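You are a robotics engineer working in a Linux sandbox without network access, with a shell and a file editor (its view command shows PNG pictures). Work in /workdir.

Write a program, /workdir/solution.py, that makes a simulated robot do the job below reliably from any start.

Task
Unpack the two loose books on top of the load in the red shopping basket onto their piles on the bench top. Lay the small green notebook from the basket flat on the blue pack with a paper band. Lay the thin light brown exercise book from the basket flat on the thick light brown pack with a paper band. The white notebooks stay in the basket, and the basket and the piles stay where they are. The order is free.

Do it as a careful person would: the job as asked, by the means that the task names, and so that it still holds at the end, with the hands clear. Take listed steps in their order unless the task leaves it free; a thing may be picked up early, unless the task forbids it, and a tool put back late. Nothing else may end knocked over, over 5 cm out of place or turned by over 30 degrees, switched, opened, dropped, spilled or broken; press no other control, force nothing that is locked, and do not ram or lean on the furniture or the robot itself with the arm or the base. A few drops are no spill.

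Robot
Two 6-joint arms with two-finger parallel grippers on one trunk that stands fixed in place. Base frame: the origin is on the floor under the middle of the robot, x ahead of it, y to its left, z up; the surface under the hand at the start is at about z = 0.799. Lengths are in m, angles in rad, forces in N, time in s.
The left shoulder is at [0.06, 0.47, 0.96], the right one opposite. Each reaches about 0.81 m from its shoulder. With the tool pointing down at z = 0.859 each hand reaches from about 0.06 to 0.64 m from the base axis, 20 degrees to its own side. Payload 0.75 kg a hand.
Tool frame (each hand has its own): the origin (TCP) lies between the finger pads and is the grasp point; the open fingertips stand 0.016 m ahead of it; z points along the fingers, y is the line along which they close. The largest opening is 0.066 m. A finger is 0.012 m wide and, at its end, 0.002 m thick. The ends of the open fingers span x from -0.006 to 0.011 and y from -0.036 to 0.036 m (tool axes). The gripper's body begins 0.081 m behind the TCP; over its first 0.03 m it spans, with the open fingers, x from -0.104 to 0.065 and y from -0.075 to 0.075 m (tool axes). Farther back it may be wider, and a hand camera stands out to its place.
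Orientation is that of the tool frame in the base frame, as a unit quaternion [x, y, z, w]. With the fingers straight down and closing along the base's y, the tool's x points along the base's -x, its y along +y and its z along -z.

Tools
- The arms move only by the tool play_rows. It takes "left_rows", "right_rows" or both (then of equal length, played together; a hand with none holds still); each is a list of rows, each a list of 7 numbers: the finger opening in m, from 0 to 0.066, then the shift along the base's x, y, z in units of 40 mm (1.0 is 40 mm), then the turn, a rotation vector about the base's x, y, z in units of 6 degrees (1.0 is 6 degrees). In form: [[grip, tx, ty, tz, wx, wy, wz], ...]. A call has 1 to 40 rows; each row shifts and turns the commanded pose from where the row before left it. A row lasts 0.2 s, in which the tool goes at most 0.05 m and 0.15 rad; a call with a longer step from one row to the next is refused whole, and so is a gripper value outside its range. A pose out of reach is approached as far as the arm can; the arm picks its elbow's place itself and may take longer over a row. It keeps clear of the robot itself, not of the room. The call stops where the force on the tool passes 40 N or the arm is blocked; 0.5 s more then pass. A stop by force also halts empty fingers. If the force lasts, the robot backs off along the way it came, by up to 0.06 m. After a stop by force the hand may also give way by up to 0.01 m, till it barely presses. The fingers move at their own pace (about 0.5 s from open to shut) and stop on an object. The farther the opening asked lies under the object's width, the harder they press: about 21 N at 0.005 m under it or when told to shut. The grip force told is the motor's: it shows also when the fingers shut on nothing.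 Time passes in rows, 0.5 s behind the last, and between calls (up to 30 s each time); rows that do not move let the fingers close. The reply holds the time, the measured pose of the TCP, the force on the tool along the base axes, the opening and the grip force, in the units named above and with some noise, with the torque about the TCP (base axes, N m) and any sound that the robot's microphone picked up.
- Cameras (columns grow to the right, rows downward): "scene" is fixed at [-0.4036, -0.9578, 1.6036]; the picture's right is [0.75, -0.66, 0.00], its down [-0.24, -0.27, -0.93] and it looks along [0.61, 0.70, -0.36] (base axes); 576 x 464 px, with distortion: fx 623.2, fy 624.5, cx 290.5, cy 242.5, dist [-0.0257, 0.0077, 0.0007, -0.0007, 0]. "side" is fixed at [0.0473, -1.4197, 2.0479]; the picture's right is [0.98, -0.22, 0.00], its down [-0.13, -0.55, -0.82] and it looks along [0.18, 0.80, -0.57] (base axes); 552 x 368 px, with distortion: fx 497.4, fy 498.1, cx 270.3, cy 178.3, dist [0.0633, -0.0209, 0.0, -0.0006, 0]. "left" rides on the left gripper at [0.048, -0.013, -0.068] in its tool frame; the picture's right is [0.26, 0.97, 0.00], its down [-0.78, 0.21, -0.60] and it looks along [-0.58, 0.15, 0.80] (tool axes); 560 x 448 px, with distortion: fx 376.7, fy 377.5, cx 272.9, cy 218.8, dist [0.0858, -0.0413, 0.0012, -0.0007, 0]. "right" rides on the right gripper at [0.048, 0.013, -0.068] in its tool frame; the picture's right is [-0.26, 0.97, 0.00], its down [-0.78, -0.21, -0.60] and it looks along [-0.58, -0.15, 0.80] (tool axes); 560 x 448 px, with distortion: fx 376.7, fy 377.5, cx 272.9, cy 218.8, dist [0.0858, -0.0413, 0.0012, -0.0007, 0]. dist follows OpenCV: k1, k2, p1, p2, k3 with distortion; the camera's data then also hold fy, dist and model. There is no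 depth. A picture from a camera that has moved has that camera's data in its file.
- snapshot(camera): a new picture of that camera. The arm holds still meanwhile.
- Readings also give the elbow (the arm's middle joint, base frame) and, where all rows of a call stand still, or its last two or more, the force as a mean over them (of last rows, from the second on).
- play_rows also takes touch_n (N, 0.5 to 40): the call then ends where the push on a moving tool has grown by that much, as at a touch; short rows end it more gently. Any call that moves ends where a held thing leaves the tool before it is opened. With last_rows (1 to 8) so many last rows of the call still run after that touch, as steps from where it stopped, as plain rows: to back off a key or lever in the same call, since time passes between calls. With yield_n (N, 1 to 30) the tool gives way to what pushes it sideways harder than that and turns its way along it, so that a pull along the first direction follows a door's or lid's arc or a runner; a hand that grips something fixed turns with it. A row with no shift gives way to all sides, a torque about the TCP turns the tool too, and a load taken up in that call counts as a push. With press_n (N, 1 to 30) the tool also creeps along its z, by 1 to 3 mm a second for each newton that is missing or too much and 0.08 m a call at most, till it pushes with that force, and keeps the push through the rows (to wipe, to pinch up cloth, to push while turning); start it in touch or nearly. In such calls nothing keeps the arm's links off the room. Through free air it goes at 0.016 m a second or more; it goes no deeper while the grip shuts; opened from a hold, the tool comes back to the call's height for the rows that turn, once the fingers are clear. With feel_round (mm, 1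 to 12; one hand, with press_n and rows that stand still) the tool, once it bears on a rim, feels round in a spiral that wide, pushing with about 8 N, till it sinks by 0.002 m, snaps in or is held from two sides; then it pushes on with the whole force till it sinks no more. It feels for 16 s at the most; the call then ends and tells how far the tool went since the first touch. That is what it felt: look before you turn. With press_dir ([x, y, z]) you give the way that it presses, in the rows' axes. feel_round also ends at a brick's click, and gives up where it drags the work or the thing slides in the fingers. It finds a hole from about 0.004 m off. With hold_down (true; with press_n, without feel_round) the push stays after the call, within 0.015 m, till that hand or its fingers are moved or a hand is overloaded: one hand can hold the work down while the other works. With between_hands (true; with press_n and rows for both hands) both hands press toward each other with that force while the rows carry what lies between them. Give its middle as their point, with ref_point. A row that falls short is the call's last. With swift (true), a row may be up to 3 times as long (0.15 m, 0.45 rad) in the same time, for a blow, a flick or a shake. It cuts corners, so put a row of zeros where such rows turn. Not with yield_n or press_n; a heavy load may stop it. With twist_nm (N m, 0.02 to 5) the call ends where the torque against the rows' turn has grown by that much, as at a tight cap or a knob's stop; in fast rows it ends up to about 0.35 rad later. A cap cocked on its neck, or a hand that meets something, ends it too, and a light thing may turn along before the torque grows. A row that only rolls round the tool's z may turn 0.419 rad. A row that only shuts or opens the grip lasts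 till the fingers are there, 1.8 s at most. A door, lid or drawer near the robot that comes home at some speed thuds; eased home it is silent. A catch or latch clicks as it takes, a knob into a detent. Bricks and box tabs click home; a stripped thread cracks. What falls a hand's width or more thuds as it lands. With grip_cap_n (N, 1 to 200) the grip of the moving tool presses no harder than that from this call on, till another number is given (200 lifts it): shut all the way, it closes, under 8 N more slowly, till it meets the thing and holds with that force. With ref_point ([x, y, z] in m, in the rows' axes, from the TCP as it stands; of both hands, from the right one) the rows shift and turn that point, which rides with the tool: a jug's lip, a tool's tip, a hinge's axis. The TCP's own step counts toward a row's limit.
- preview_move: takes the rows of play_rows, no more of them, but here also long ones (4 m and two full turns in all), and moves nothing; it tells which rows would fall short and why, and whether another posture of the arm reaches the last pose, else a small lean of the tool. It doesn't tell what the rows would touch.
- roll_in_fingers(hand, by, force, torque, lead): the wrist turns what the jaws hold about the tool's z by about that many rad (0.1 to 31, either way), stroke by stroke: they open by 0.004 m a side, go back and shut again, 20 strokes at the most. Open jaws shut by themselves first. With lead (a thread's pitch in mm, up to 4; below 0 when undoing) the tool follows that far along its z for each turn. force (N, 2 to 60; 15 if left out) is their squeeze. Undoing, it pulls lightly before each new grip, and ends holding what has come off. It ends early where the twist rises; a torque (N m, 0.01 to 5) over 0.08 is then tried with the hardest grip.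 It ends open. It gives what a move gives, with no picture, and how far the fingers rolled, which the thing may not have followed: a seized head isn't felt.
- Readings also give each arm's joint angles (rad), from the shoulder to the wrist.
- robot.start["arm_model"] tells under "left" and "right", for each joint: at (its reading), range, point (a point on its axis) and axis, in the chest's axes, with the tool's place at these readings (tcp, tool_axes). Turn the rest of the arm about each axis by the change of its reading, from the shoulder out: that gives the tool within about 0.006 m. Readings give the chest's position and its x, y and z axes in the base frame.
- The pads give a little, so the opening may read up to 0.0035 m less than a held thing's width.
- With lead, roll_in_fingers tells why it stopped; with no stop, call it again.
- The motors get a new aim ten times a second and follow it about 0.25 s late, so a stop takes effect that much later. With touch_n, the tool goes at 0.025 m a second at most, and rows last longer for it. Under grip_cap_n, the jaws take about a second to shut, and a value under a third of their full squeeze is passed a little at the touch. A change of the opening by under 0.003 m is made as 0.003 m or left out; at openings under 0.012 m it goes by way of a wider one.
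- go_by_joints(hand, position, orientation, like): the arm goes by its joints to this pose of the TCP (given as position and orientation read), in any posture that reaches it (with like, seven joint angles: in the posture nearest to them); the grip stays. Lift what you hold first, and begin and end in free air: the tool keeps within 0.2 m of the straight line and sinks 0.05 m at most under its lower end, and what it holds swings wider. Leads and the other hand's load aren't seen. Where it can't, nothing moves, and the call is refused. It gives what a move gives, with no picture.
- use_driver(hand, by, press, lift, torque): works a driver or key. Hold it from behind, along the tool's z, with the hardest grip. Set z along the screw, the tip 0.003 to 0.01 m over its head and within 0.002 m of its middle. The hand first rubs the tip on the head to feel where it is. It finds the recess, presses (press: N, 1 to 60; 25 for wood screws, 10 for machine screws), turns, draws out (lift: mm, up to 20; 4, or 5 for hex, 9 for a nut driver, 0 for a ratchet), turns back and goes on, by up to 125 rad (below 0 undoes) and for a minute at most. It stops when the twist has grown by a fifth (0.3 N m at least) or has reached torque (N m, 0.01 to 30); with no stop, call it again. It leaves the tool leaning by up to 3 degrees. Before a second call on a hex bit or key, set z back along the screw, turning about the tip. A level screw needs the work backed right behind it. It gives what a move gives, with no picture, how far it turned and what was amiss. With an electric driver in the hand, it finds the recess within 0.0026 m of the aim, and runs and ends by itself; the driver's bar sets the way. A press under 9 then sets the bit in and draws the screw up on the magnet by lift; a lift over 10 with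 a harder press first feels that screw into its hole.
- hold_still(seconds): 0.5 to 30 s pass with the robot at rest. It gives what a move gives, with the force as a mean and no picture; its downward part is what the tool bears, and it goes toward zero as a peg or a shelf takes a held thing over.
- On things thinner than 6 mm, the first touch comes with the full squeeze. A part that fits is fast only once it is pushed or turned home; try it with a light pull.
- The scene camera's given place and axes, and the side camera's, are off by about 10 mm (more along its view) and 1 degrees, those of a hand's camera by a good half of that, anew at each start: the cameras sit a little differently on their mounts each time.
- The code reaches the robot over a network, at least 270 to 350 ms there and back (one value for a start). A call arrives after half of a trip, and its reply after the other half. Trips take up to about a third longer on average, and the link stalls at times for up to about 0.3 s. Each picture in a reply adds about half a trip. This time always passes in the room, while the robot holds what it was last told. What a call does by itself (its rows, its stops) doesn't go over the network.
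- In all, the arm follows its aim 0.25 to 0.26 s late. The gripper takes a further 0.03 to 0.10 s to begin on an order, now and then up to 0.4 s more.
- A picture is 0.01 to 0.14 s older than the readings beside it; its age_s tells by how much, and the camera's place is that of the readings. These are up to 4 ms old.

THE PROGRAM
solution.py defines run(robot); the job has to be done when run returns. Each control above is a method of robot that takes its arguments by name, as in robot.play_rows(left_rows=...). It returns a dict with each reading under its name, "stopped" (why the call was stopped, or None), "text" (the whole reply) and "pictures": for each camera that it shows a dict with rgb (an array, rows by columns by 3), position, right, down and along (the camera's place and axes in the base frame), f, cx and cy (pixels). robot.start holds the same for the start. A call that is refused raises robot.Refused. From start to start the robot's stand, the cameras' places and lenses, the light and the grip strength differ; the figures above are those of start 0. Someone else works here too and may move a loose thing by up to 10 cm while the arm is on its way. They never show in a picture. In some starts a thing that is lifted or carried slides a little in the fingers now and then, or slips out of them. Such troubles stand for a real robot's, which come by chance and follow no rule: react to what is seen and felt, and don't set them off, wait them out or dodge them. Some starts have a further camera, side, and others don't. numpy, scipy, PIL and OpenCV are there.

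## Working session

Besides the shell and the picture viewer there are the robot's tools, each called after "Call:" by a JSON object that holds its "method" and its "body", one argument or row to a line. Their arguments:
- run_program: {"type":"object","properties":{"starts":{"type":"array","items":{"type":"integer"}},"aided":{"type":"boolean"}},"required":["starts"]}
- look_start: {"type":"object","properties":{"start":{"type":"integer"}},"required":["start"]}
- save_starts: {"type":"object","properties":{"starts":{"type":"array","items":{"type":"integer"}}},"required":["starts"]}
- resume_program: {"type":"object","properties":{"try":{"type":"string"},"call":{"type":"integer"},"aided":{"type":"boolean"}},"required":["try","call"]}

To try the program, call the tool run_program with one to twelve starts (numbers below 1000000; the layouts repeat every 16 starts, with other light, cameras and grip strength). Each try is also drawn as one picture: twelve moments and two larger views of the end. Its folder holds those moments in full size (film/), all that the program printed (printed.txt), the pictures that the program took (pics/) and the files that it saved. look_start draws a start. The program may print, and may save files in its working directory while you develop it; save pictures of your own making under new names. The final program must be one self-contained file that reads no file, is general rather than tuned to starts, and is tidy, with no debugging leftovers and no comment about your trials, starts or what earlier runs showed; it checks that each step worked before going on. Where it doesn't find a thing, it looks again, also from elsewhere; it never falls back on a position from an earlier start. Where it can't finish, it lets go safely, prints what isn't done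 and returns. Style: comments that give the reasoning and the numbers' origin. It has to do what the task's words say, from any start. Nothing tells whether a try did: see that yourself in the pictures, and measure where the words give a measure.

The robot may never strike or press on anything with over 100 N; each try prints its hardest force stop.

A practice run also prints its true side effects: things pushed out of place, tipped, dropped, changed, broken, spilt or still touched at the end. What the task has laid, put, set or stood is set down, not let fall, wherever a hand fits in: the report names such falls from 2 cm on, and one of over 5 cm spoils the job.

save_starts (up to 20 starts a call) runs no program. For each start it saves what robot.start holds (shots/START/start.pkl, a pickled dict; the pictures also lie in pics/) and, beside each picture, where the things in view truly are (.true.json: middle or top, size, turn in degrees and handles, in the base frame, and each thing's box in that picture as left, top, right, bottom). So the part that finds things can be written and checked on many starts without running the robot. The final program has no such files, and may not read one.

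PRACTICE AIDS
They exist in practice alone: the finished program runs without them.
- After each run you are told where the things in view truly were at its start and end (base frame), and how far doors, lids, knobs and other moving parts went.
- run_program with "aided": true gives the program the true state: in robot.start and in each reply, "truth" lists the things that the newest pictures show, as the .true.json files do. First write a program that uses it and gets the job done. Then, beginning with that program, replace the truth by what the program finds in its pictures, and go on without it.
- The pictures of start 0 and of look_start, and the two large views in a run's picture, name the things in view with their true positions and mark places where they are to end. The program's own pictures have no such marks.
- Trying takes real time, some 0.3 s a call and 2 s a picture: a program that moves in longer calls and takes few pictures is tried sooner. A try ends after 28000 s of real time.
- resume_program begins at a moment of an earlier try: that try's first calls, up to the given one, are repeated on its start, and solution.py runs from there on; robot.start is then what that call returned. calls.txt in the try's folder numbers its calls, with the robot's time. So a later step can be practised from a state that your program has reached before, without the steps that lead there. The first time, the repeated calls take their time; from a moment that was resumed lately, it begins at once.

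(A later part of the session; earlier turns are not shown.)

Call:
{"method": "run_program", "body": {
  "starts": [0,8],
  "aided": true
}}

```text
start 0: the program ran to its end; ended at 49 s after 34 calls; force stops 0; side effects: rack green is still touched; picture: runs/006_start0/film.png
truly, at the start (base frame, m): small plain notebook middle [0.442, -0.024, 1.189], turned -90.0 degrees; small notebook pack of six middle [0.411, -0.334, 0.924], turned 0.0 degrees; exercise book middle [0.462, -0.023, 1.182], turned -90.0 degrees; exercise book pack of six middle [0.41, 0.296, 0.899], turned -90.0 degrees; notebook pack of five middle [0.431, -0.334, 0.887], turned -90.0 degrees; bench basket pull handle middle [0.53, 0.264, 1.025], turned to -0.0 degrees (shut 0.0, open 140.0); bench basket rear handle middle [0.531, -0.199, 1.161], turned to -0.0 degrees (shut 0.0, open 92.0); notebook pack of five middle [0.431, -0.334, 0.852], turned -90.0 degrees; notebook pack of four middle [0.43, 0.316, 0.859], turned 0.0 degrees; notebook pack of four middle [0.43, 0.366, 0.819], turned 0.0 degrees; bench basket front handle middle [0.53, 0.163, 1.161], turned to -0.0 degrees (shut 0.0, open 92.0); notebook pack of five middle [0.431, -0.334, 0.817], turned -90.0 degrees; bench basket rear left wheel middle [0.383, -0.197, 0.83], turned to -0.0 degrees (shut 0.0, open 360.0)
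truly, at the end (base frame, m): small plain notebook middle [0.411, -0.436, 1.231], turned -35.0 degrees; small notebook pack of six middle [0.411, -0.334, 0.924], turned 0.0 degrees; exercise book middle [0.463, -0.023, 1.182], turned -90.0 degrees; exercise book pack of six middle [0.41, 0.296, 0.899], turned -90.0 degrees; bench basket front handle middle [0.53, 0.163, 1.161], turned to -0.0 degrees (shut 0.0, open 92.0); bench basket pull handle middle [0.53, 0.264, 1.025], turned to -0.0 degrees (shut 0.0, open 140.0); bench basket rear handle middle [0.531, -0.199, 1.161], turned to -0.0 degrees (shut 0.0, open 92.0); notebook pack of five middle [0.53, -0.013, 1.162], turned -90.0 degrees; notebook pack of five middle [0.53, -0.013, 1.127], turned -90.0 degrees; notebook pack of five middle [0.431, -0.334, 0.887], turned -90.0 degrees; notebook pack of three middle [0.53, -0.013, 1.092], turned -90.0 degrees; white grid notebook cover middle [0.53, -0.018, 1.074], turned to -0.0 degrees (shut 0.0, open 180.0); notebook pack of five middle [0.431, -0.334, 0.852], turned -90.0 degrees
truly, parts that move: bench basket pull handle turns from 0 (shut) to 140 (open) degrees: -0 at the start, -0 to -0 on the way, -0 at the end; bench basket rear handle turns from 0 (shut) to 92 (open) degrees: -0 at the start, -0 to -0 on the way, -0 at the end; bench basket front handle turns from 0 (shut) to 92 (open) degrees: -0 at the start, -0 to -0 on the way, -0 at the end; bench basket rear left wheel turns from 0 (shut) to 360 (open) degrees: -0 at the start, -0 to -0 on the way, -0 at the end; white grid notebook cover turns from 0 (shut) to 180 (open) degrees: -0 at the start, -0 to -0 on the way, -0 at the end; white ruled notebook cover turns from 0 (shut) to 180 (open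) degrees: -0 at the start, -0 to -0 on the way, -0 at the end
CRASH

start 8: the program ran to its end; ended at 93 s after 66 calls; force stops 0; side effects: exercise a is still touched; rack green is still touched; picture: runs/006_start8/film.png
truly, at the start (base frame, m): small plain notebook middle [0.543, 0.012, 1.181], turned -86.0 degrees; small notebook pack of six middle [0.543, -0.304, 0.916], turned 4.0 degrees; exercise book middle [0.572, 0.009, 1.174], turned -86.0 degrees; exercise book pack of six middle [0.496, 0.324, 0.891], turned -86.0 degrees; bench basket pull handle middle [0.618, 0.3, 1.016], turned to -0.0 degrees (shut 0.0, open 140.0); notebook pack of four middle [0.515, 0.345, 0.851], turned 4.0 degrees; notebook pack of four middle [0.511, 0.395, 0.811], turned 4.0 degrees; notebook pack of five middle [0.562, -0.303, 0.878], turned -86.0 degrees; bench basket front handle middle [0.626, 0.199, 1.153], turned to -0.0 degrees (shut 0.0, open 92.0); notebook pack of five middle [0.562, -0.303, 0.843], turned -86.0 degrees
truly, at the end (base frame, m): small plain notebook middle [0.396, -0.435, 1.232], turned -35.0 degrees; small notebook pack of six middle [0.543, -0.304, 0.916], turned 4.0 degrees; exercise book middle [0.399, 0.442, 1.231], turned -145.0 degrees; exercise book pack of six middle [0.496, 0.324, 0.891], turned -86.0 degrees; bench basket pull handle middle [0.618, 0.3, 1.016], turned to -0.0 degrees (shut 0.0, open 140.0); bench basket front handle middle [0.626, 0.199, 1.153], turned to -0.0 degrees (shut 0.0, open 92.0); notebook pack of four middle [0.515, 0.345, 0.851], turned 4.0 degrees
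truly, parts that move: bench basket pull handle turns from 0 (shut) to 140 (open) degrees: -0 at the start, -0 to -0 on the way, -0 at the end; bench basket front handle turns from 0 (shut) to 92 (open) degrees: -0 at the start, -0 to -0 on the way, -0 at the end; bench basket rear handle turns from 0 (shut) to 92 (open) degrees: -0 at the start, -0 to -0 on the way, -0 at the end; white grid notebook cover turns from 0 (shut) to 180 (open) degrees: -0 at the start, -0 to -0 on the way, -0 at the end; white ruled notebook cover turns from 0 (shut) to 180 (open) degrees: -0 at the start, -0 to -0 on the way, -0 at the end
```

```bash
cd /workdir; cat runs/006_start*/out.txt | sed 's/  */ /g'
```

```text
 right [ 332.6 -422.4 1244.4] z axis [ 0.593 0.721 -0.359] roll 0.8 open 0.066 q [-0.64 -0.55 0. 1.87 1.21 1.62 0.27]
 right [ 301.3 -243.8 1281.1] z axis [ 0.968 0.169 -0.186] roll -1.2 open 0.066 q [ 1.4 -0.54 0. 1.86 1.85 -1.29 -0.34]
 #4 taken: 
 #4 fit r green ok e0123 chi 1 [ 438. -27. 1195.] [-0. 0. -1.6] [209.9 150.1] TRUE [ 442. -24. 1189.] top 1195 yaw 0.0 tilt 0 size 0.21
(True, None) [ 51.238 14.693 -72.568]
 #6 taken: 
 #6 fit r green ok e0123 chi 2 [ 432. -22. 1197.] [ 0. 0. -0.2] [206.7 147.9] TRUE [ 442. -24. 1189.] top 1195 yaw 0.0 tilt 0 size 0.21
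 #8 taken: 
 #8 fit r green ok e012 chi 1 [ 433. -19. 1196.] [0. 0. 0.4] [208.2 148.9] TRUE [ 442. -24. 1189.] top 1195 yaw 0.0 tilt 0 size 0.21
[ 50.886 14.859 -72.167]
pre right [ 299.8 -24.1 1209.5] z axis [0.997 0.08 0.006] roll 0.4 open 0.066 q [ 1.51 0.23 0. 1.43 1.55 -1.45 0.13]
 #11 taken: 
 #11 fit r green ok e012 chi 0 [ 433. -19. 1195.] [0. 0. 0.5] [208.7 149.2] TRUE [ 442. -24. 1189.] top 1195 yaw 0.0 tilt 0 size 0.21
err [ 0.601 -0.135 -0.681]
err [-0.504 0.584 -0.978]
err [-0.292 -0.775 0.066]
err [-0.489 -0.451 -1.164]
 #18 taken: 
TRUE [ 442. -24. 1189.] top 1195 yaw 0.0 tilt 0 size 0.21
shut right [ 356.1 -19.4 1193.4] z axis [0.997 0.082 0. ] roll 0.2 open 0.0096 q [ 1.38 0.28 0. 1.41 1.53 -1.32 0.16]
 #20 taken: 
TRUE [ 443. -23. 1192.] top 1198 yaw 0.0 tilt 1 size 0.21
up right [ 357. -16.7 1209. ] z axis [ 0.996 0.084 -0.002] roll -0.1 open 0.0096 q [ 1.38 0.28 0. 1.35 1.55 -1.31 0.1 ]
 #22 taken: 
TRUE [ 444. -21. 1206.] top 1215 yaw 0.0 tilt 2 size 0.21
up right [ 357.5 -16. 1251.2] z axis [ 0.996 0.087 -0. ] roll 0.1 open 0.0096 q [ 1.38 0.28 0. 1.21 1.59 -1.31 -0.04]
 #24 taken: 
TRUE [ 444. -20. 1248.] top 1256 yaw 0.0 tilt 2 size 0.21
 #25 taken: 
 right [ 281.1 -243.3 1252.4] z axis [ 0.984 0.176 -0.018] roll -1.0 open 0.0096 q [ 1.52 -0.57 0. 2.1 1.6 -1.36 -0.04]
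 #27 taken: 
TRUE [ 367. -240. 1247.] top 1258 yaw 5.0 tilt 3 size 0.21
 #28 refused it found no way there; nothing moved
 right [ 360.9 -499.6 1234.5] z axis [ 0.505 0.863 -0.01 ] roll 1.2 open 0.0096 q [-0.84 -0.22 0. 1.88 1.5 1.86 -0.04]
 #31 taken: 
TRUE [ 411. -436. 1231.] top 1241 yaw 55.0 tilt 2 size 0.21
 #32 taken: 
errors [-0.003 0.01 0.028 0.93 0.968 -1.69 ] [-0.485 -0.858 0.277] [-0.704 0.036 -0.428]
 left [ 332.6 422. 1244.9] z axis [ 0.593 -0.723 -0.355] roll 0.7 open 0.066 q [-0.64 -0.55 0. 1.87 1.21 1.62 0.26]
 left [ 300.6 250. 1285.6] z axis [ 0.969 -0.171 -0.179] roll -0.5 open 0.066 q [ 1.4 -0.55 0. 1.86 1.84 -1.29 -0.34]
Traceback (most recent call last):
 File "solution.py", line 694, in run
 try: _run(L)
 ~~~~^^^
 File "solution.py", line 633, in run
 ax=h.level(s*42*DEG,32*DEG); h.go(h.viewpoint(aim,ax,.33),ax,AHEAD)
 ~~~~^^^^^^^^^^^^^^^^^^^^^^^^^^^^^^^^^^
 File "solution.py", line 524, in go
 raise Trouble("a pose is out of the %s arm's reach" % self.name)
<run_path>.Trouble: a pose is out of the left arm's reach
 right [ 332.3 -421.8 1244.6] z axis [ 0.591 0.725 -0.354] roll 0.9 open 0.066 q [-0.64 -0.55 0. 1.87 1.21 1.62 0.26]
 right [ 300.4 -250.6 1285.5] z axis [ 0.969 0.17 -0.177] roll -0.3 open 0.066 q [ 1.39 -0.56 0. 1.87 1.84 -1.28 -0.34]
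 #4 taken: 
 #4 fit r green ok e0123 chi 1 [ 554. 19. 1188.] [0. 0. 5.3] [209.8 150. ] TRUE [ 543. 12. 1181.] top 1187 yaw 4.0 tilt 0 size 0.21
(True, None) [ 45.784 17.263 -70.993]
 #6 taken: 
 #6 fit r green ok e0123 chi 1 [ 555. 10. 1188.] [0. 0. 4.3] [208.9 149.5] TRUE [ 543. 12. 1181.] top 1187 yaw 4.0 tilt 0 size 0.21
 #8 taken: 
 #8 fit r green ok e012 chi 1 [ 555. 8. 1187.] [-0. 0. 4.1] [209.3 149.8] TRUE [ 543. 12. 1181.] top 1187 yaw 4.0 tilt 0 size 0.21
[ 45.784 17.263 -70.993]
pre right [ 421.1 -4.8 1198.8] z axis [0.988 0.153 0.002] roll 0.3 open 0.066 q [ 1.24 0.33 0. 1.33 1.54 -1.04 0.11]
 #11 taken: 
 #11 fit r green ok e012 chi 6 [ 555. 9. 1187.] [-0. 0. 4.3] [209. 149.5] TRUE [ 543. 12. 1181.] top 1187 yaw 4.0 tilt 0 size 0.21
err [-0.593 1.264 1.186]
err [ 0.353 -0.07 -1.433]
err [-0.232 0.509 0.061]
err [ 0.526 -0.319 0.178]
 #18 taken: 
TRUE [ 543. 12. 1181.] top 1187 yaw 4.0 tilt 0 size 0.21
shut right [ 478.2 3.3 1185.1] z axis [ 0.987 0.159 -0.002] roll 0.0 open 0.0096 q [ 1.13 0.44 0. 1.21 1.54 -0.93 0.1 ]
 #20 taken: 
TRUE [ 543. 12. 1183.] top 1189 yaw 4.0 tilt 1 size 0.21
up right [ 479.1 4.5 1200.1] z axis [ 0.987 0.158 -0.012] roll 0.0 open 0.0096 q [ 1.13 0.44 0. 1.15 1.6 -0.93 0.02]
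 #22 taken: 
TRUE [ 544. 13. 1197.] top 1205 yaw 4.0 tilt 1 size 0.21
up right [ 479.4 6.8 1239.4] z axis [ 0.986 0.164 -0.017] roll 0.1 open 0.0096 q [ 1.13 0.45 0. 0.99 1.7 -0.94 -0.16]
 #24 taken: 
TRUE [ 544. 16. 1236.] top 1244 yaw 4.0 tilt 2 size 0.21
 #25 taken: 
 right [ 281.4 -243.9 1251.4] z axis [ 0.984 0.175 -0.028] roll -1.0 open 0.0096 q [ 1.52 -0.59 0. 2.11 1.63 -1.31 -0.06]
 #27 taken: 
TRUE [ 346. -235. 1249.] top 1259 yaw 5.0 tilt 2 size 0.21
 #28 refused it found no way there; nothing moved
 right [ 361.2 -499. 1234.2] z axis [ 0.502 0.865 -0.007] roll 1.1 open 0.0096 q [-0.84 -0.21 0. 1.88 1.54 1.92 -0.08]
 #31 taken: 
TRUE [ 396. -435. 1232.] top 1241 yaw 55.0 tilt 2 size 0.21
 #32 taken: 
errors [ 0.008 -0.035 -0.042 -1.06 -2.096 -0.579] [1.196 1.578 0.56 ] [-0.073 -0.101 -0.209]
 left [ 333. 422.3 1245. ] z axis [ 0.593 -0.723 -0.355] roll 0.7 open 0.066 q [-0.64 -0.55 0. 1.87 1.21 1.62 0.26]
 left [ 300.6 248.5 1284.7] z axis [ 0.969 -0.171 -0.181] roll -0.4 open 0.066 q [ 1.4 -0.55 0. 1.86 1.85 -1.28 -0.34]
 #36 taken: 
 #36 fit l exerc ok e0123 chi 4 [ 561. -1. 1179.] [ 0. -0. 2.5] [182.6 181. ] TRUE [ 572. 9. 1174.] top 1177 yaw 4.0 tilt 0 size 0.188
(True, None) [ 50.749 -10.664 -64.458]
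 #38 taken: 
 #38 fit l exerc ok e0123 chi 3 [ 570. 8. 1178.] [ 0. -0. 3.9] [186.9 183.2] TRUE [ 572. 9. 1174.] top 1177 yaw 4.0 tilt 0 size 0.188
 #40 taken: 
 #40 fit l exerc ok e023 chi 16 [ 573. 11. 1174.] [ 0.1 -0. 4.6] [188.7 186.5] TRUE [ 572. 9. 1174.] top 1177 yaw 4.0 tilt 0 size 0.188
[ 57.82 -7.093 -78.737]
pre left [ 449.2 4.8 1188.1] z axis [ 1. -0.017 0.006] roll 0.2 open 0.066 q [ 1.21 0.46 0. 1.18 1.52 -1.18 0.02]
 #43 taken: 
 #43 fit l exerc ok e023 chi 2 [ 572. 11. 1175.] [ 0.1 -0. 4.4] [188.4 186. ] TRUE [ 572. 9. 1174.] top 1177 yaw 4.0 tilt 0 size 0.188
err [-1.859 -0.892 0.66 ]
err [-1.04 1.253 -1.297]
err [ 1.093 -0.561 -0.01 ]
err [-1.003 -1.498 2.443]
 #50 taken: 
TRUE [ 572. 9. 1174.] top 1177 yaw 4.0 tilt 0 size 0.188
shut left [ 502.4 7.3 1177.9] z axis [ 1. -0.016 0.004] roll 0.3 open 0.0047 q [ 1.11 0.54 0. 1.09 1.52 -1.08 0.01]
 #52 taken: 
TRUE [ 575. 12. 1174.] top 1177 yaw 4.0 tilt 0 size 0.188
up left [ 503.7 6.9 1188.3] z axis [ 1. -0.012 -0.007] roll -0.5 open 0.0047 q [ 1.11 0.54 0. 1.04 1.56 -1.08 -0.06]
 #54 taken: 
TRUE [ 576. 12. 1184.] top 1188 yaw 4.0 tilt 1 size 0.188
up left [ 504. 4.8 1229.4] z axis [ 1. -0.02 -0.009] roll -0.3 open 0.0047 q [ 1.11 0.56 0. 0.87 1.65 -1.08 -0.24]
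 #56 taken: 
TRUE [ 577. 9. 1225.] top 1230 yaw 4.0 tilt 1 size 0.188
 #57 taken: 
 left [ 280.3 244.1 1252.9] z axis [ 0.985 -0.171 -0.02 ] roll -0.9 open 0.0047 q [ 1.53 -0.59 0. 2.13 1.58 -1.35 -0.12]
 #59 taken: 
TRUE [ 351. 236. 1249.] top 1256 yaw -5.0 tilt 2 size 0.188
 #60 refused it found no way there; nothing moved
 left [ 361. 499.8 1234.9] z axis [ 0.504 -0.864 -0.005] roll 1.1 open 0.0047 q [-0.85 -0.2 0. 1.89 1.53 1.91 -0.16]
 #63 taken: 
TRUE [ 399. 442. 1231.] top 1236 yaw -55.0 tilt 1 size 0.188
 #64 taken: 
errors [ 0.011 -0.134 -0.163 0.472 -0.287 2.705] [ 2.256 -2.332 2.05 ] [-0.436 -0.683 -0.606]
 #66 taken: 
TRUE [ 396. -435. 1232.] top 1241 yaw 55.0 tilt 2 size 0.21
```

```bash
cd /workdir && ls && cat build.sh && cat src/a_head.py && cat src/b_vision.py
```

```text
__pycache__
base0.py
build.sh
errfit.py
errs.py
fitfinger.py
hub.py
kin.py
mont.py
pics
runs
shots
solution.py
src
start0
tools_truth.py
v
vis0.py
#!/bin/bash
cd /workdir; cat src/a_head.py src/b_vision.py src/c_hand.py src/d_job.py > solution.py
[ "$1" = final ] || cat src/z_dev.py >> solution.py
python3 -m py_compile solution.py
"""Unpack the two loose books from the shopping basket onto their packs."""
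from collections import namedtuple
from itertools import combinations

import cv2
import numpy as np
from scipy.linalg import block_diag
from scipy.optimize import least_squares
from scipy.spatial.transform import Rotation

DEG = np.pi / 180
UP = np.array([0.0, 0.0, 1.0])

# From the robot's data sheet.
WIDE = 0.066            # largest opening
TIP_AHEAD = 0.016       # fingertips ahead of the TCP
BENCH = 0.8             # rough height of the bench; only bounds the search
MOVING = [0, 1, 3, 4, 5, 6]     # the third of the seven listed joints is a dummy

# The wedge-shaped finger, as its outline shows in the hand cameras.
TIP_ASIDE = 0.0037      # middle of the tip along the tool's x
TIP_HALF = 0.005        # half width of the tip
TIP_THICK = 0.0013
BACK_SLOPE = 0.43       # growth of the thickness per length
FACE_SLOPE = 0.076      # the inner face recedes by this much per length
FLANK_SLOPES = (0.21, 0.30)     # growth of the width towards the tool's +x and -x
TIP = np.array([TIP_ASIDE, 0.0, TIP_AHEAD])


# ---------------------------------------------------------------- geometry

def unit(v):
    return v / np.linalg.norm(v, axis=-1, keepdims=True)


def turn(vector):
    return Rotation.from_rotvec(vector).as_matrix()


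def turn_between(start, end):
    """Rotation vector, in base axes, that takes one orientation to another."""
    return Rotation.from_matrix(end @ start.T).as_rotvec()


def heading(yaw):
    return np.array([np.cos(yaw), np.sin(yaw), 0.0])


def wrap(angle, period=2 * np.pi):
    return (angle + period / 2) % period - period / 2


class Cover:
    """The top face of a book or pack: middle (3), tilt (2), yaw, length, width."""

    def __init__(self, numbers):
        self.middle = np.array(numbers[:3])
        self.tilt = float(np.hypot(*numbers[3:5]))
        self.yaw, self.length, self.width = numbers[5:]
        self.axes = turn([*numbers[3:5], 0]) @ turn(self.yaw * UP)

    def point(self, along, across=0.0, above=0.0):
        return self.middle + self.axes @ [along, across, above]

    def corners(self):
        """Anticlockwise from above, so that edges 0 to 3 are near, right, far and left."""
        return np.array([self.point(a * self.length / 2, b * self.width / 2)
                         for a, b in ((-1, 1), (-1, -1), (1, -1), (1, 1))])


# ---------------------------------------------------------------- pictures

def greenness(tone):
    return tone[..., 1] - 0.35 * np.maximum(tone[..., 2] - 0.1, 0)


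def brownness(tone):
    # The red basket is warm too, but lacks green.
    return 0.25 * tone[..., 2] + 2 * np.minimum(tone[..., 1], 0)


def blueness(tone):
    return -0.45 * tone[..., 2]


# The sizes are those of ordinary stationery (A5, and a square school book). They are only
# first guesses, which the pictures correct. spread is how much the tone (see Picture) of one
# cover varies through print, grain and shade.
Thing = namedtuple("Thing", "name hue spread length width doubt thick banded")
NOTEBOOK = Thing("green notebook", greenness, (0.3, 0.05, 0.12), 0.21, 0.15, 0.03, 0.010, False)
EXERCISE = Thing("exercise book", brownness, (0.3, 0.07, 0.22), 0.185, 0.18, 0.07, 0.005, False)
BLUE_PACK = Thing("blue pack", blueness, (0.3, 0.07, 0.12), 0.21, 0.15, 0.03, 0.04, True)
BROWN_PACK = Thing("brown pack", brownness, (0.3, 0.07, 0.22), 0.21, 0.15, 0.03, 0.04, True)


def sample(image, pixels):
    """Interpolated values of an image at pixel positions (..., n, 2)."""
    pixels = np.asarray(pixels, np.float32)
    values = cv2.remap(image, pixels.reshape(-1, pixels.shape[-2], 2), None,
                       cv2.INTER_LINEAR, borderMode=cv2.BORDER_REPLICATE)
    return values.reshape(pixels.shape[:-1] + image.shape[2:])


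def square(size):
    return np.ones((size, size), np.uint8)


class Picture:
    """One picture with its lens, and with the camera's place as it is read."""

    DARK = np.log(70)   # covers are lighter than this, fingers and handles darker

    def __init__(self, data):
        self.rgb = np.asarray(data["rgb"], np.float32)
        self.size = np.array(self.rgb.shape[1::-1])
        self.lens = np.array([[data["f"], 0, data["cx"]],
                              [0, data.get("fy", data["f"]), data["cy"]], [0, 0, 1.0]])
        self.distortion = np.array(data.get("dist", np.zeros(5)), float)
        self.place = np.array(data["position"], float)
        self.axes = Rotation.from_matrix(
            np.column_stack([data["right"], data["down"], data["along"]])).as_matrix()
        # Tone is lightness, green against magenta and warm against cool, in logarithms:
        # exposure and colour cast then only shift it. The 12 calms the grain in the dark.
        r, g, b = np.moveaxis(np.log(cv2.GaussianBlur(self.rgb, (0, 0), 0.8) + 12), 2, 0)
        self.tone = np.dstack([(r + g + b) / 3, g - (r + b) / 2, r - b])
        self.clear = np.zeros(r.shape, np.uint8)
        self.clear[6:-6, 6:-6] = 1

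    def pixels(self, points):
        """Pixels of points given in the camera's frame."""
        flat = points[..., :2] / np.maximum(points[..., 2:], 1e-3)
        # The lens polynomial holds only within the picture; the tangential terms are under
        # half a pixel.
        r2 = np.minimum((flat ** 2).sum(-1, keepdims=True), 1.2)
        k1, k2 = self.distortion[:2]
        return flat * (1 + k1 * r2 + k2 * r2 ** 2) * np.diag(self.lens)[:2] + self.lens[:2, 2]

    def rays(self, pixels):
        flat = cv2.undistortPoints(np.asarray(pixels, float).reshape(-1, 1, 2),
                                   self.lens, self.distortion)[:, 0]
        return np.column_stack([flat, np.ones(len(flat))])

    def area(self, points):
        """Mask of the convex hull of points given in the camera's frame."""
        mask = np.zeros_like(self.clear)
        hull = cv2.convexHull(np.int32(np.clip(self.pixels(points), -1e4, 1e4)))
        return cv2.fillConvexPoly(mask, hull, 1)

    def hide(self, points):
        self.clear &= 1 - cv2.dilate(self.area(points), square(13))

    def patches(self, thing):
        """Outlines and areas of the patches that have the thing's colour.

        The colour cast is unknown, so a whole ladder of thresholds is tried. A paper band
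        parts a pack's top, so for packs the patches come in pairs.
        """
        tone = cv2.GaussianBlur(self.tone, (0, 0), 1.0)
        hue = np.where((tone[..., 0] > self.DARK) & (self.clear > 0), thing.hue(tone), -1)
        for threshold in np.arange(0.02, 0.26, 0.02):
            mask = cv2.morphologyEx(np.uint8(hue > threshold), cv2.MORPH_OPEN, square(5))
            outlines, _ = cv2.findContours(mask, cv2.RETR_LIST, cv2.CHAIN_APPROX_SIMPLE)
            # Outer outlines come out with a negative area, holes with a positive one.
            outlines = [o[:, 0] for o in outlines if cv2.contourArea(o, True) < -150]
            outlines = sorted(outlines, key=cv2.contourArea)[-6:]
            for group in combinations(outlines, 2 if thing.banded else 1):
                yield group

    def likeness(self, thing, corners):
        """How well each pixel matches the tone of the cover expected at these corners."""
        near = cv2.dilate(self.area(corners), square(15)) & self.clear
        tones = self.tone[(near > 0) & (self.tone[..., 0] > self.DARK)]
        if len(tones) < 200:
            return np.zeros(self.clear.shape, np.float32)
        hue = thing.hue(tones)
        typical = np.median(tones[hue > np.percentile(hue, 95) - 0.05], axis=0)
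        distance = (((self.tone - typical) / thing.spread) ** 2).sum(-1)
        return np.float32(1 / (1 + (distance / 2) ** 2))

    def edge_pixels(self, start, end):
        """Pixels, 4 apart, along the part of an edge that falls in the picture."""
        points = start + np.linspace(0.02, 0.98, 400)[:, None] * (end - start)
        pixels = self.pixels(points)
        pixels = pixels[(points[:, 2] > 0.02) & ((pixels > 0) & (pixels < self.size)).all(1)]
        if len(pixels) < 2:
            return pixels
        run = np.append(0, np.cumsum(np.linalg.norm(np.diff(pixels, axis=0), axis=1)))
        return pixels[np.searchsorted(run, np.arange(0, run[-1], 4))]

    def find_edge(self, pixels, reach, likeness):
        """The straight edge, up to reach from the expected pixels, where the cover ends.

        Returns the rays to its two ends and the number of points that bear it out.
        """
        along = unit(pixels[-1] - pixels[0])
        outward = np.array([-along[1], along[0]])
        offsets = np.arange(-reach, reach + 1)
        grid = pixels[:, None] + offsets[:, None] * outward
        drop = sample(np.float32(self.clear), grid) * np.mean(
            [sample(likeness, grid - k * outward) - sample(likeness, grid + k * outward)
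             for k in (1, 2.5, 4)], axis=0)
        # Vote over offset and slant (9 degrees at the most).
        count = len(pixels)
        most = int(min(reach, 0.32 * count))
        slants = np.arange(-most, most + 1)[:, None, None] * np.linspace(-1, 1, count)
        lines = np.clip(np.rint(np.arange(len(offsets))[:, None] + slants), 0, 2 * reach)
        lines = lines.astype(int).reshape(-1, count)
        line = lines[drop[np.arange(count), lines].sum(1).argmax()]
        found = grid[np.arange(count), line][drop[np.arange(count), line] > 0.3]
        if len(found) < 6:
            return None, 0
        # Move each point to where the colours on its two sides are mixed half and half.
        across = np.arange(-4, 4.1, 0.5)[:, None] * outward
        for _ in range(2):
            profile = np.mean([sample(self.rgb, found[:, None] + across + k * along)
                               for k in range(-2, 3)], axis=0)
            profile -= profile[:, -3:].mean(1, keepdims=True)
            step = profile[:, :3].mean(1, keepdims=True)
            share = (profile * step).sum(-1) / ((step ** 2).sum(-1) + 1e-6)
            found = found + 0.5 * (np.clip(share[:, 3:-3], 0, 1) - 0.5).sum(1)[:, None] * outward
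        focal = self.lens[0, 0]
        flat = self.rays(found)[:, :2] * focal
        way, through = cv2.fitLine(np.float32(flat), cv2.DIST_HUBER, 0.5, 0.01, 0.001).reshape(2, 2)
        run = ((flat - through) @ way)[np.abs((flat - through) @ [-way[1], way[0]]) < 1.2]
        if len(run) < 6:
            return None, 0
        ends = (through + np.outer([run.min(), run.max()], way)) / focal
        return np.column_stack([ends, [1, 1]]), len(run)


def candidates(picture, place, axes, thing, length, width):
    """Level rectangles of the thing's colour and shape, the best first, as cover numbers.

    A patch is cast onto a level plane 1 m under the camera; the size that the cover should
    have then tells its distance.
    """
    found = []
    for outlines in picture.patches(thing):
        rays = [picture.rays(outline) @ axes.T for outline in outlines]
        if max(ray[:, 2].max() for ray in rays) > -0.05:
            continue
        flats = [np.float32(ray[:, :2] / -ray[:, 2:]) for ray in rays]
        middle, sides, angle = cv2.minAreaRect(np.vstack(flats))
        areas = [cv2.contourArea(flat) for flat in flats]
        # The band hides about a seventh of a pack, and lies well inside its ends.
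        fill = sum(areas) / (sides[0] * sides[1]) / (0.86 if thing.banded else 1)
        depth = np.sqrt(length * width / (sides[0] * sides[1]))
        middle = place + depth * np.array([*middle, -1])
        if fill < 0.65 or min(areas) < 0.15 * sum(areas) or not 0.1 < middle[0] < 0.85:
            continue
        if abs(middle[1]) > 0.7 or not BENCH - 0.1 < middle[2] < BENCH + 0.5:
            continue
        for yaw, ratio in ((angle, sides[0] / sides[1]), (angle + 90, sides[1] / sides[0])):
            misshape = abs(np.log(ratio * width / length))
            if misshape < 0.3:
                found.append((abs(1 - fill) + 0.5 * misshape,
                              np.array([*middle, 0, 0, wrap(yaw * DEG, np.pi), length, width])))
    distinct = []
    for _, numbers in sorted(found, key=lambda item: item[0]):
        if all(np.linalg.norm(numbers[:3] - other[:3]) > 0.02 for other in distinct):
            distinct.append(numbers)
    return distinct[:3]


def finger_points(opening, side, back):
    """The four corners of a finger's section, that far behind its tip, in the tool frame."""
    return np.array([[TIP_ASIDE + x, side * (opening / 2 + y), TIP_AHEAD - back]
                     for x in (TIP_HALF + FLANK_SLOPES[0] * back, -TIP_HALF - FLANK_SLOPES[1] * back)
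                     for y in (TIP_THICK + BACK_SLOPE * back, FACE_SLOPE * back)])


def seat_of_camera(pictures, seat, axes):
    """Where a hand camera sits in the tool frame, from the outline of the open fingers.

    The given seat is off by several millimetres, more than the room under a book. The
    fingers are the one dark shape that all of the hand's pictures share.
    """
    picture = pictures[0]
    points, normals = [], []
    for side in (-1, 1):
        tip, root = ((finger_points(WIDE, side, back) - seat) @ axes for back in (0, 0.018))
        inside = picture.pixels(np.vstack([tip, root])).mean(0)
        for start, end in ((root[0], tip[0]), (tip[1], tip[3]), (tip[3], root[3])):
            points.append(start + np.linspace(0.08, 0.92, 10)[:, None] * (end - start))
            pixels = picture.pixels(points[-1])
            normal = unit((pixels[-1] - pixels[0])[::-1] * [1, -1])
            normals += 10 * [normal * np.sign(normal @ (pixels.mean(0) - inside))]
    points, normals = np.vstack(points), np.array(normals)
    light = np.mean([each.tone[..., 0] for each in pictures], axis=0)
    shift = np.zeros(3)
    # A coarse grid and a fine one; the error is largest along the view.
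    for span, count, blur in ((0.013, 27, 2.5), (0.0015, 13, 0.8)):
        steps = np.linspace(-span, span, count)
        shifts = shift + np.stack(np.meshgrid(steps, steps, 2 * steps), -1).reshape(-1, 3)
        pixels = picture.pixels(points - shifts[:, None])
        soft = cv2.GaussianBlur(light, (0, 0), blur)
        rise = sample(soft, pixels + blur * normals) - sample(soft, pixels - blur * normals)
        shift = shifts[np.tanh(rise / 0.25).mean(1).argmax()]
    return seat + axes @ shift


# ---------------------------------------------------------------- estimate

class Estimate:
    """One Gaussian over all unknowns: the covers, and the errors of the arms' readings."""

    def __init__(self):
        self.mean = np.zeros(0)
        self.covariance = np.zeros((0, 0))
        self.slots = {}

    def __contains__(self, name):
        return name in self.slots

    def __getitem__(self, name):
        return self.mean[self.slots[name]]

    def add(self, name, mean, covariance):
        self.slots[name] = len(self.mean) + np.arange(len(mean))
        self.mean = np.append(self.mean, mean)
        self.covariance = block_diag(self.covariance, covariance)

    def loosen(self, name, spread, mean=None):
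        slot = self.slots[name]
        self.covariance[slot, slot] += np.square(spread)
        if mean is not None:
            self.mean[slot] = mean

    def copy(self):
        other = Estimate()
        other.take(self)
        return other

    def take(self, other):
        self.mean, self.covariance = other.mean.copy(), other.covariance.copy()
        self.slots = dict(other.slots)

    def slope(self, names, function):
        """Value and Jacobian of a function of the named unknowns."""
        value = function(*(self[name] for name in names))
        jacobian = np.zeros((len(value), len(self.mean)))
        for index in np.concatenate([self.slots[name] for name in names]):
            self.mean[index] += 1e-6
            jacobian[:, index] = (function(*(self[name] for name in names)) - value) / 1e-6
            self.mean[index] -= 1e-6
        return value, jacobian

    def updated(self, names, residuals):
        """The estimate given that the residuals are unit noise, and their chi-square.

        This is an iterated Kalman update.
        """
        new = self.copy()
        for _ in range(4):
            value, jacobian = new.slope(names, residuals)
            surprise = jacobian @ (new.mean - self.mean) - value
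            weight = np.linalg.inv(jacobian @ self.covariance @ jacobian.T + np.eye(len(value)))
            gain = self.covariance @ jacobian.T @ weight
            new.mean = self.mean + gain @ surprise
        kept = np.eye(len(self.mean)) - gain @ jacobian
        new.covariance = kept @ self.covariance @ kept.T + gain @ gain.T
        return new, surprise @ weight @ surprise
```

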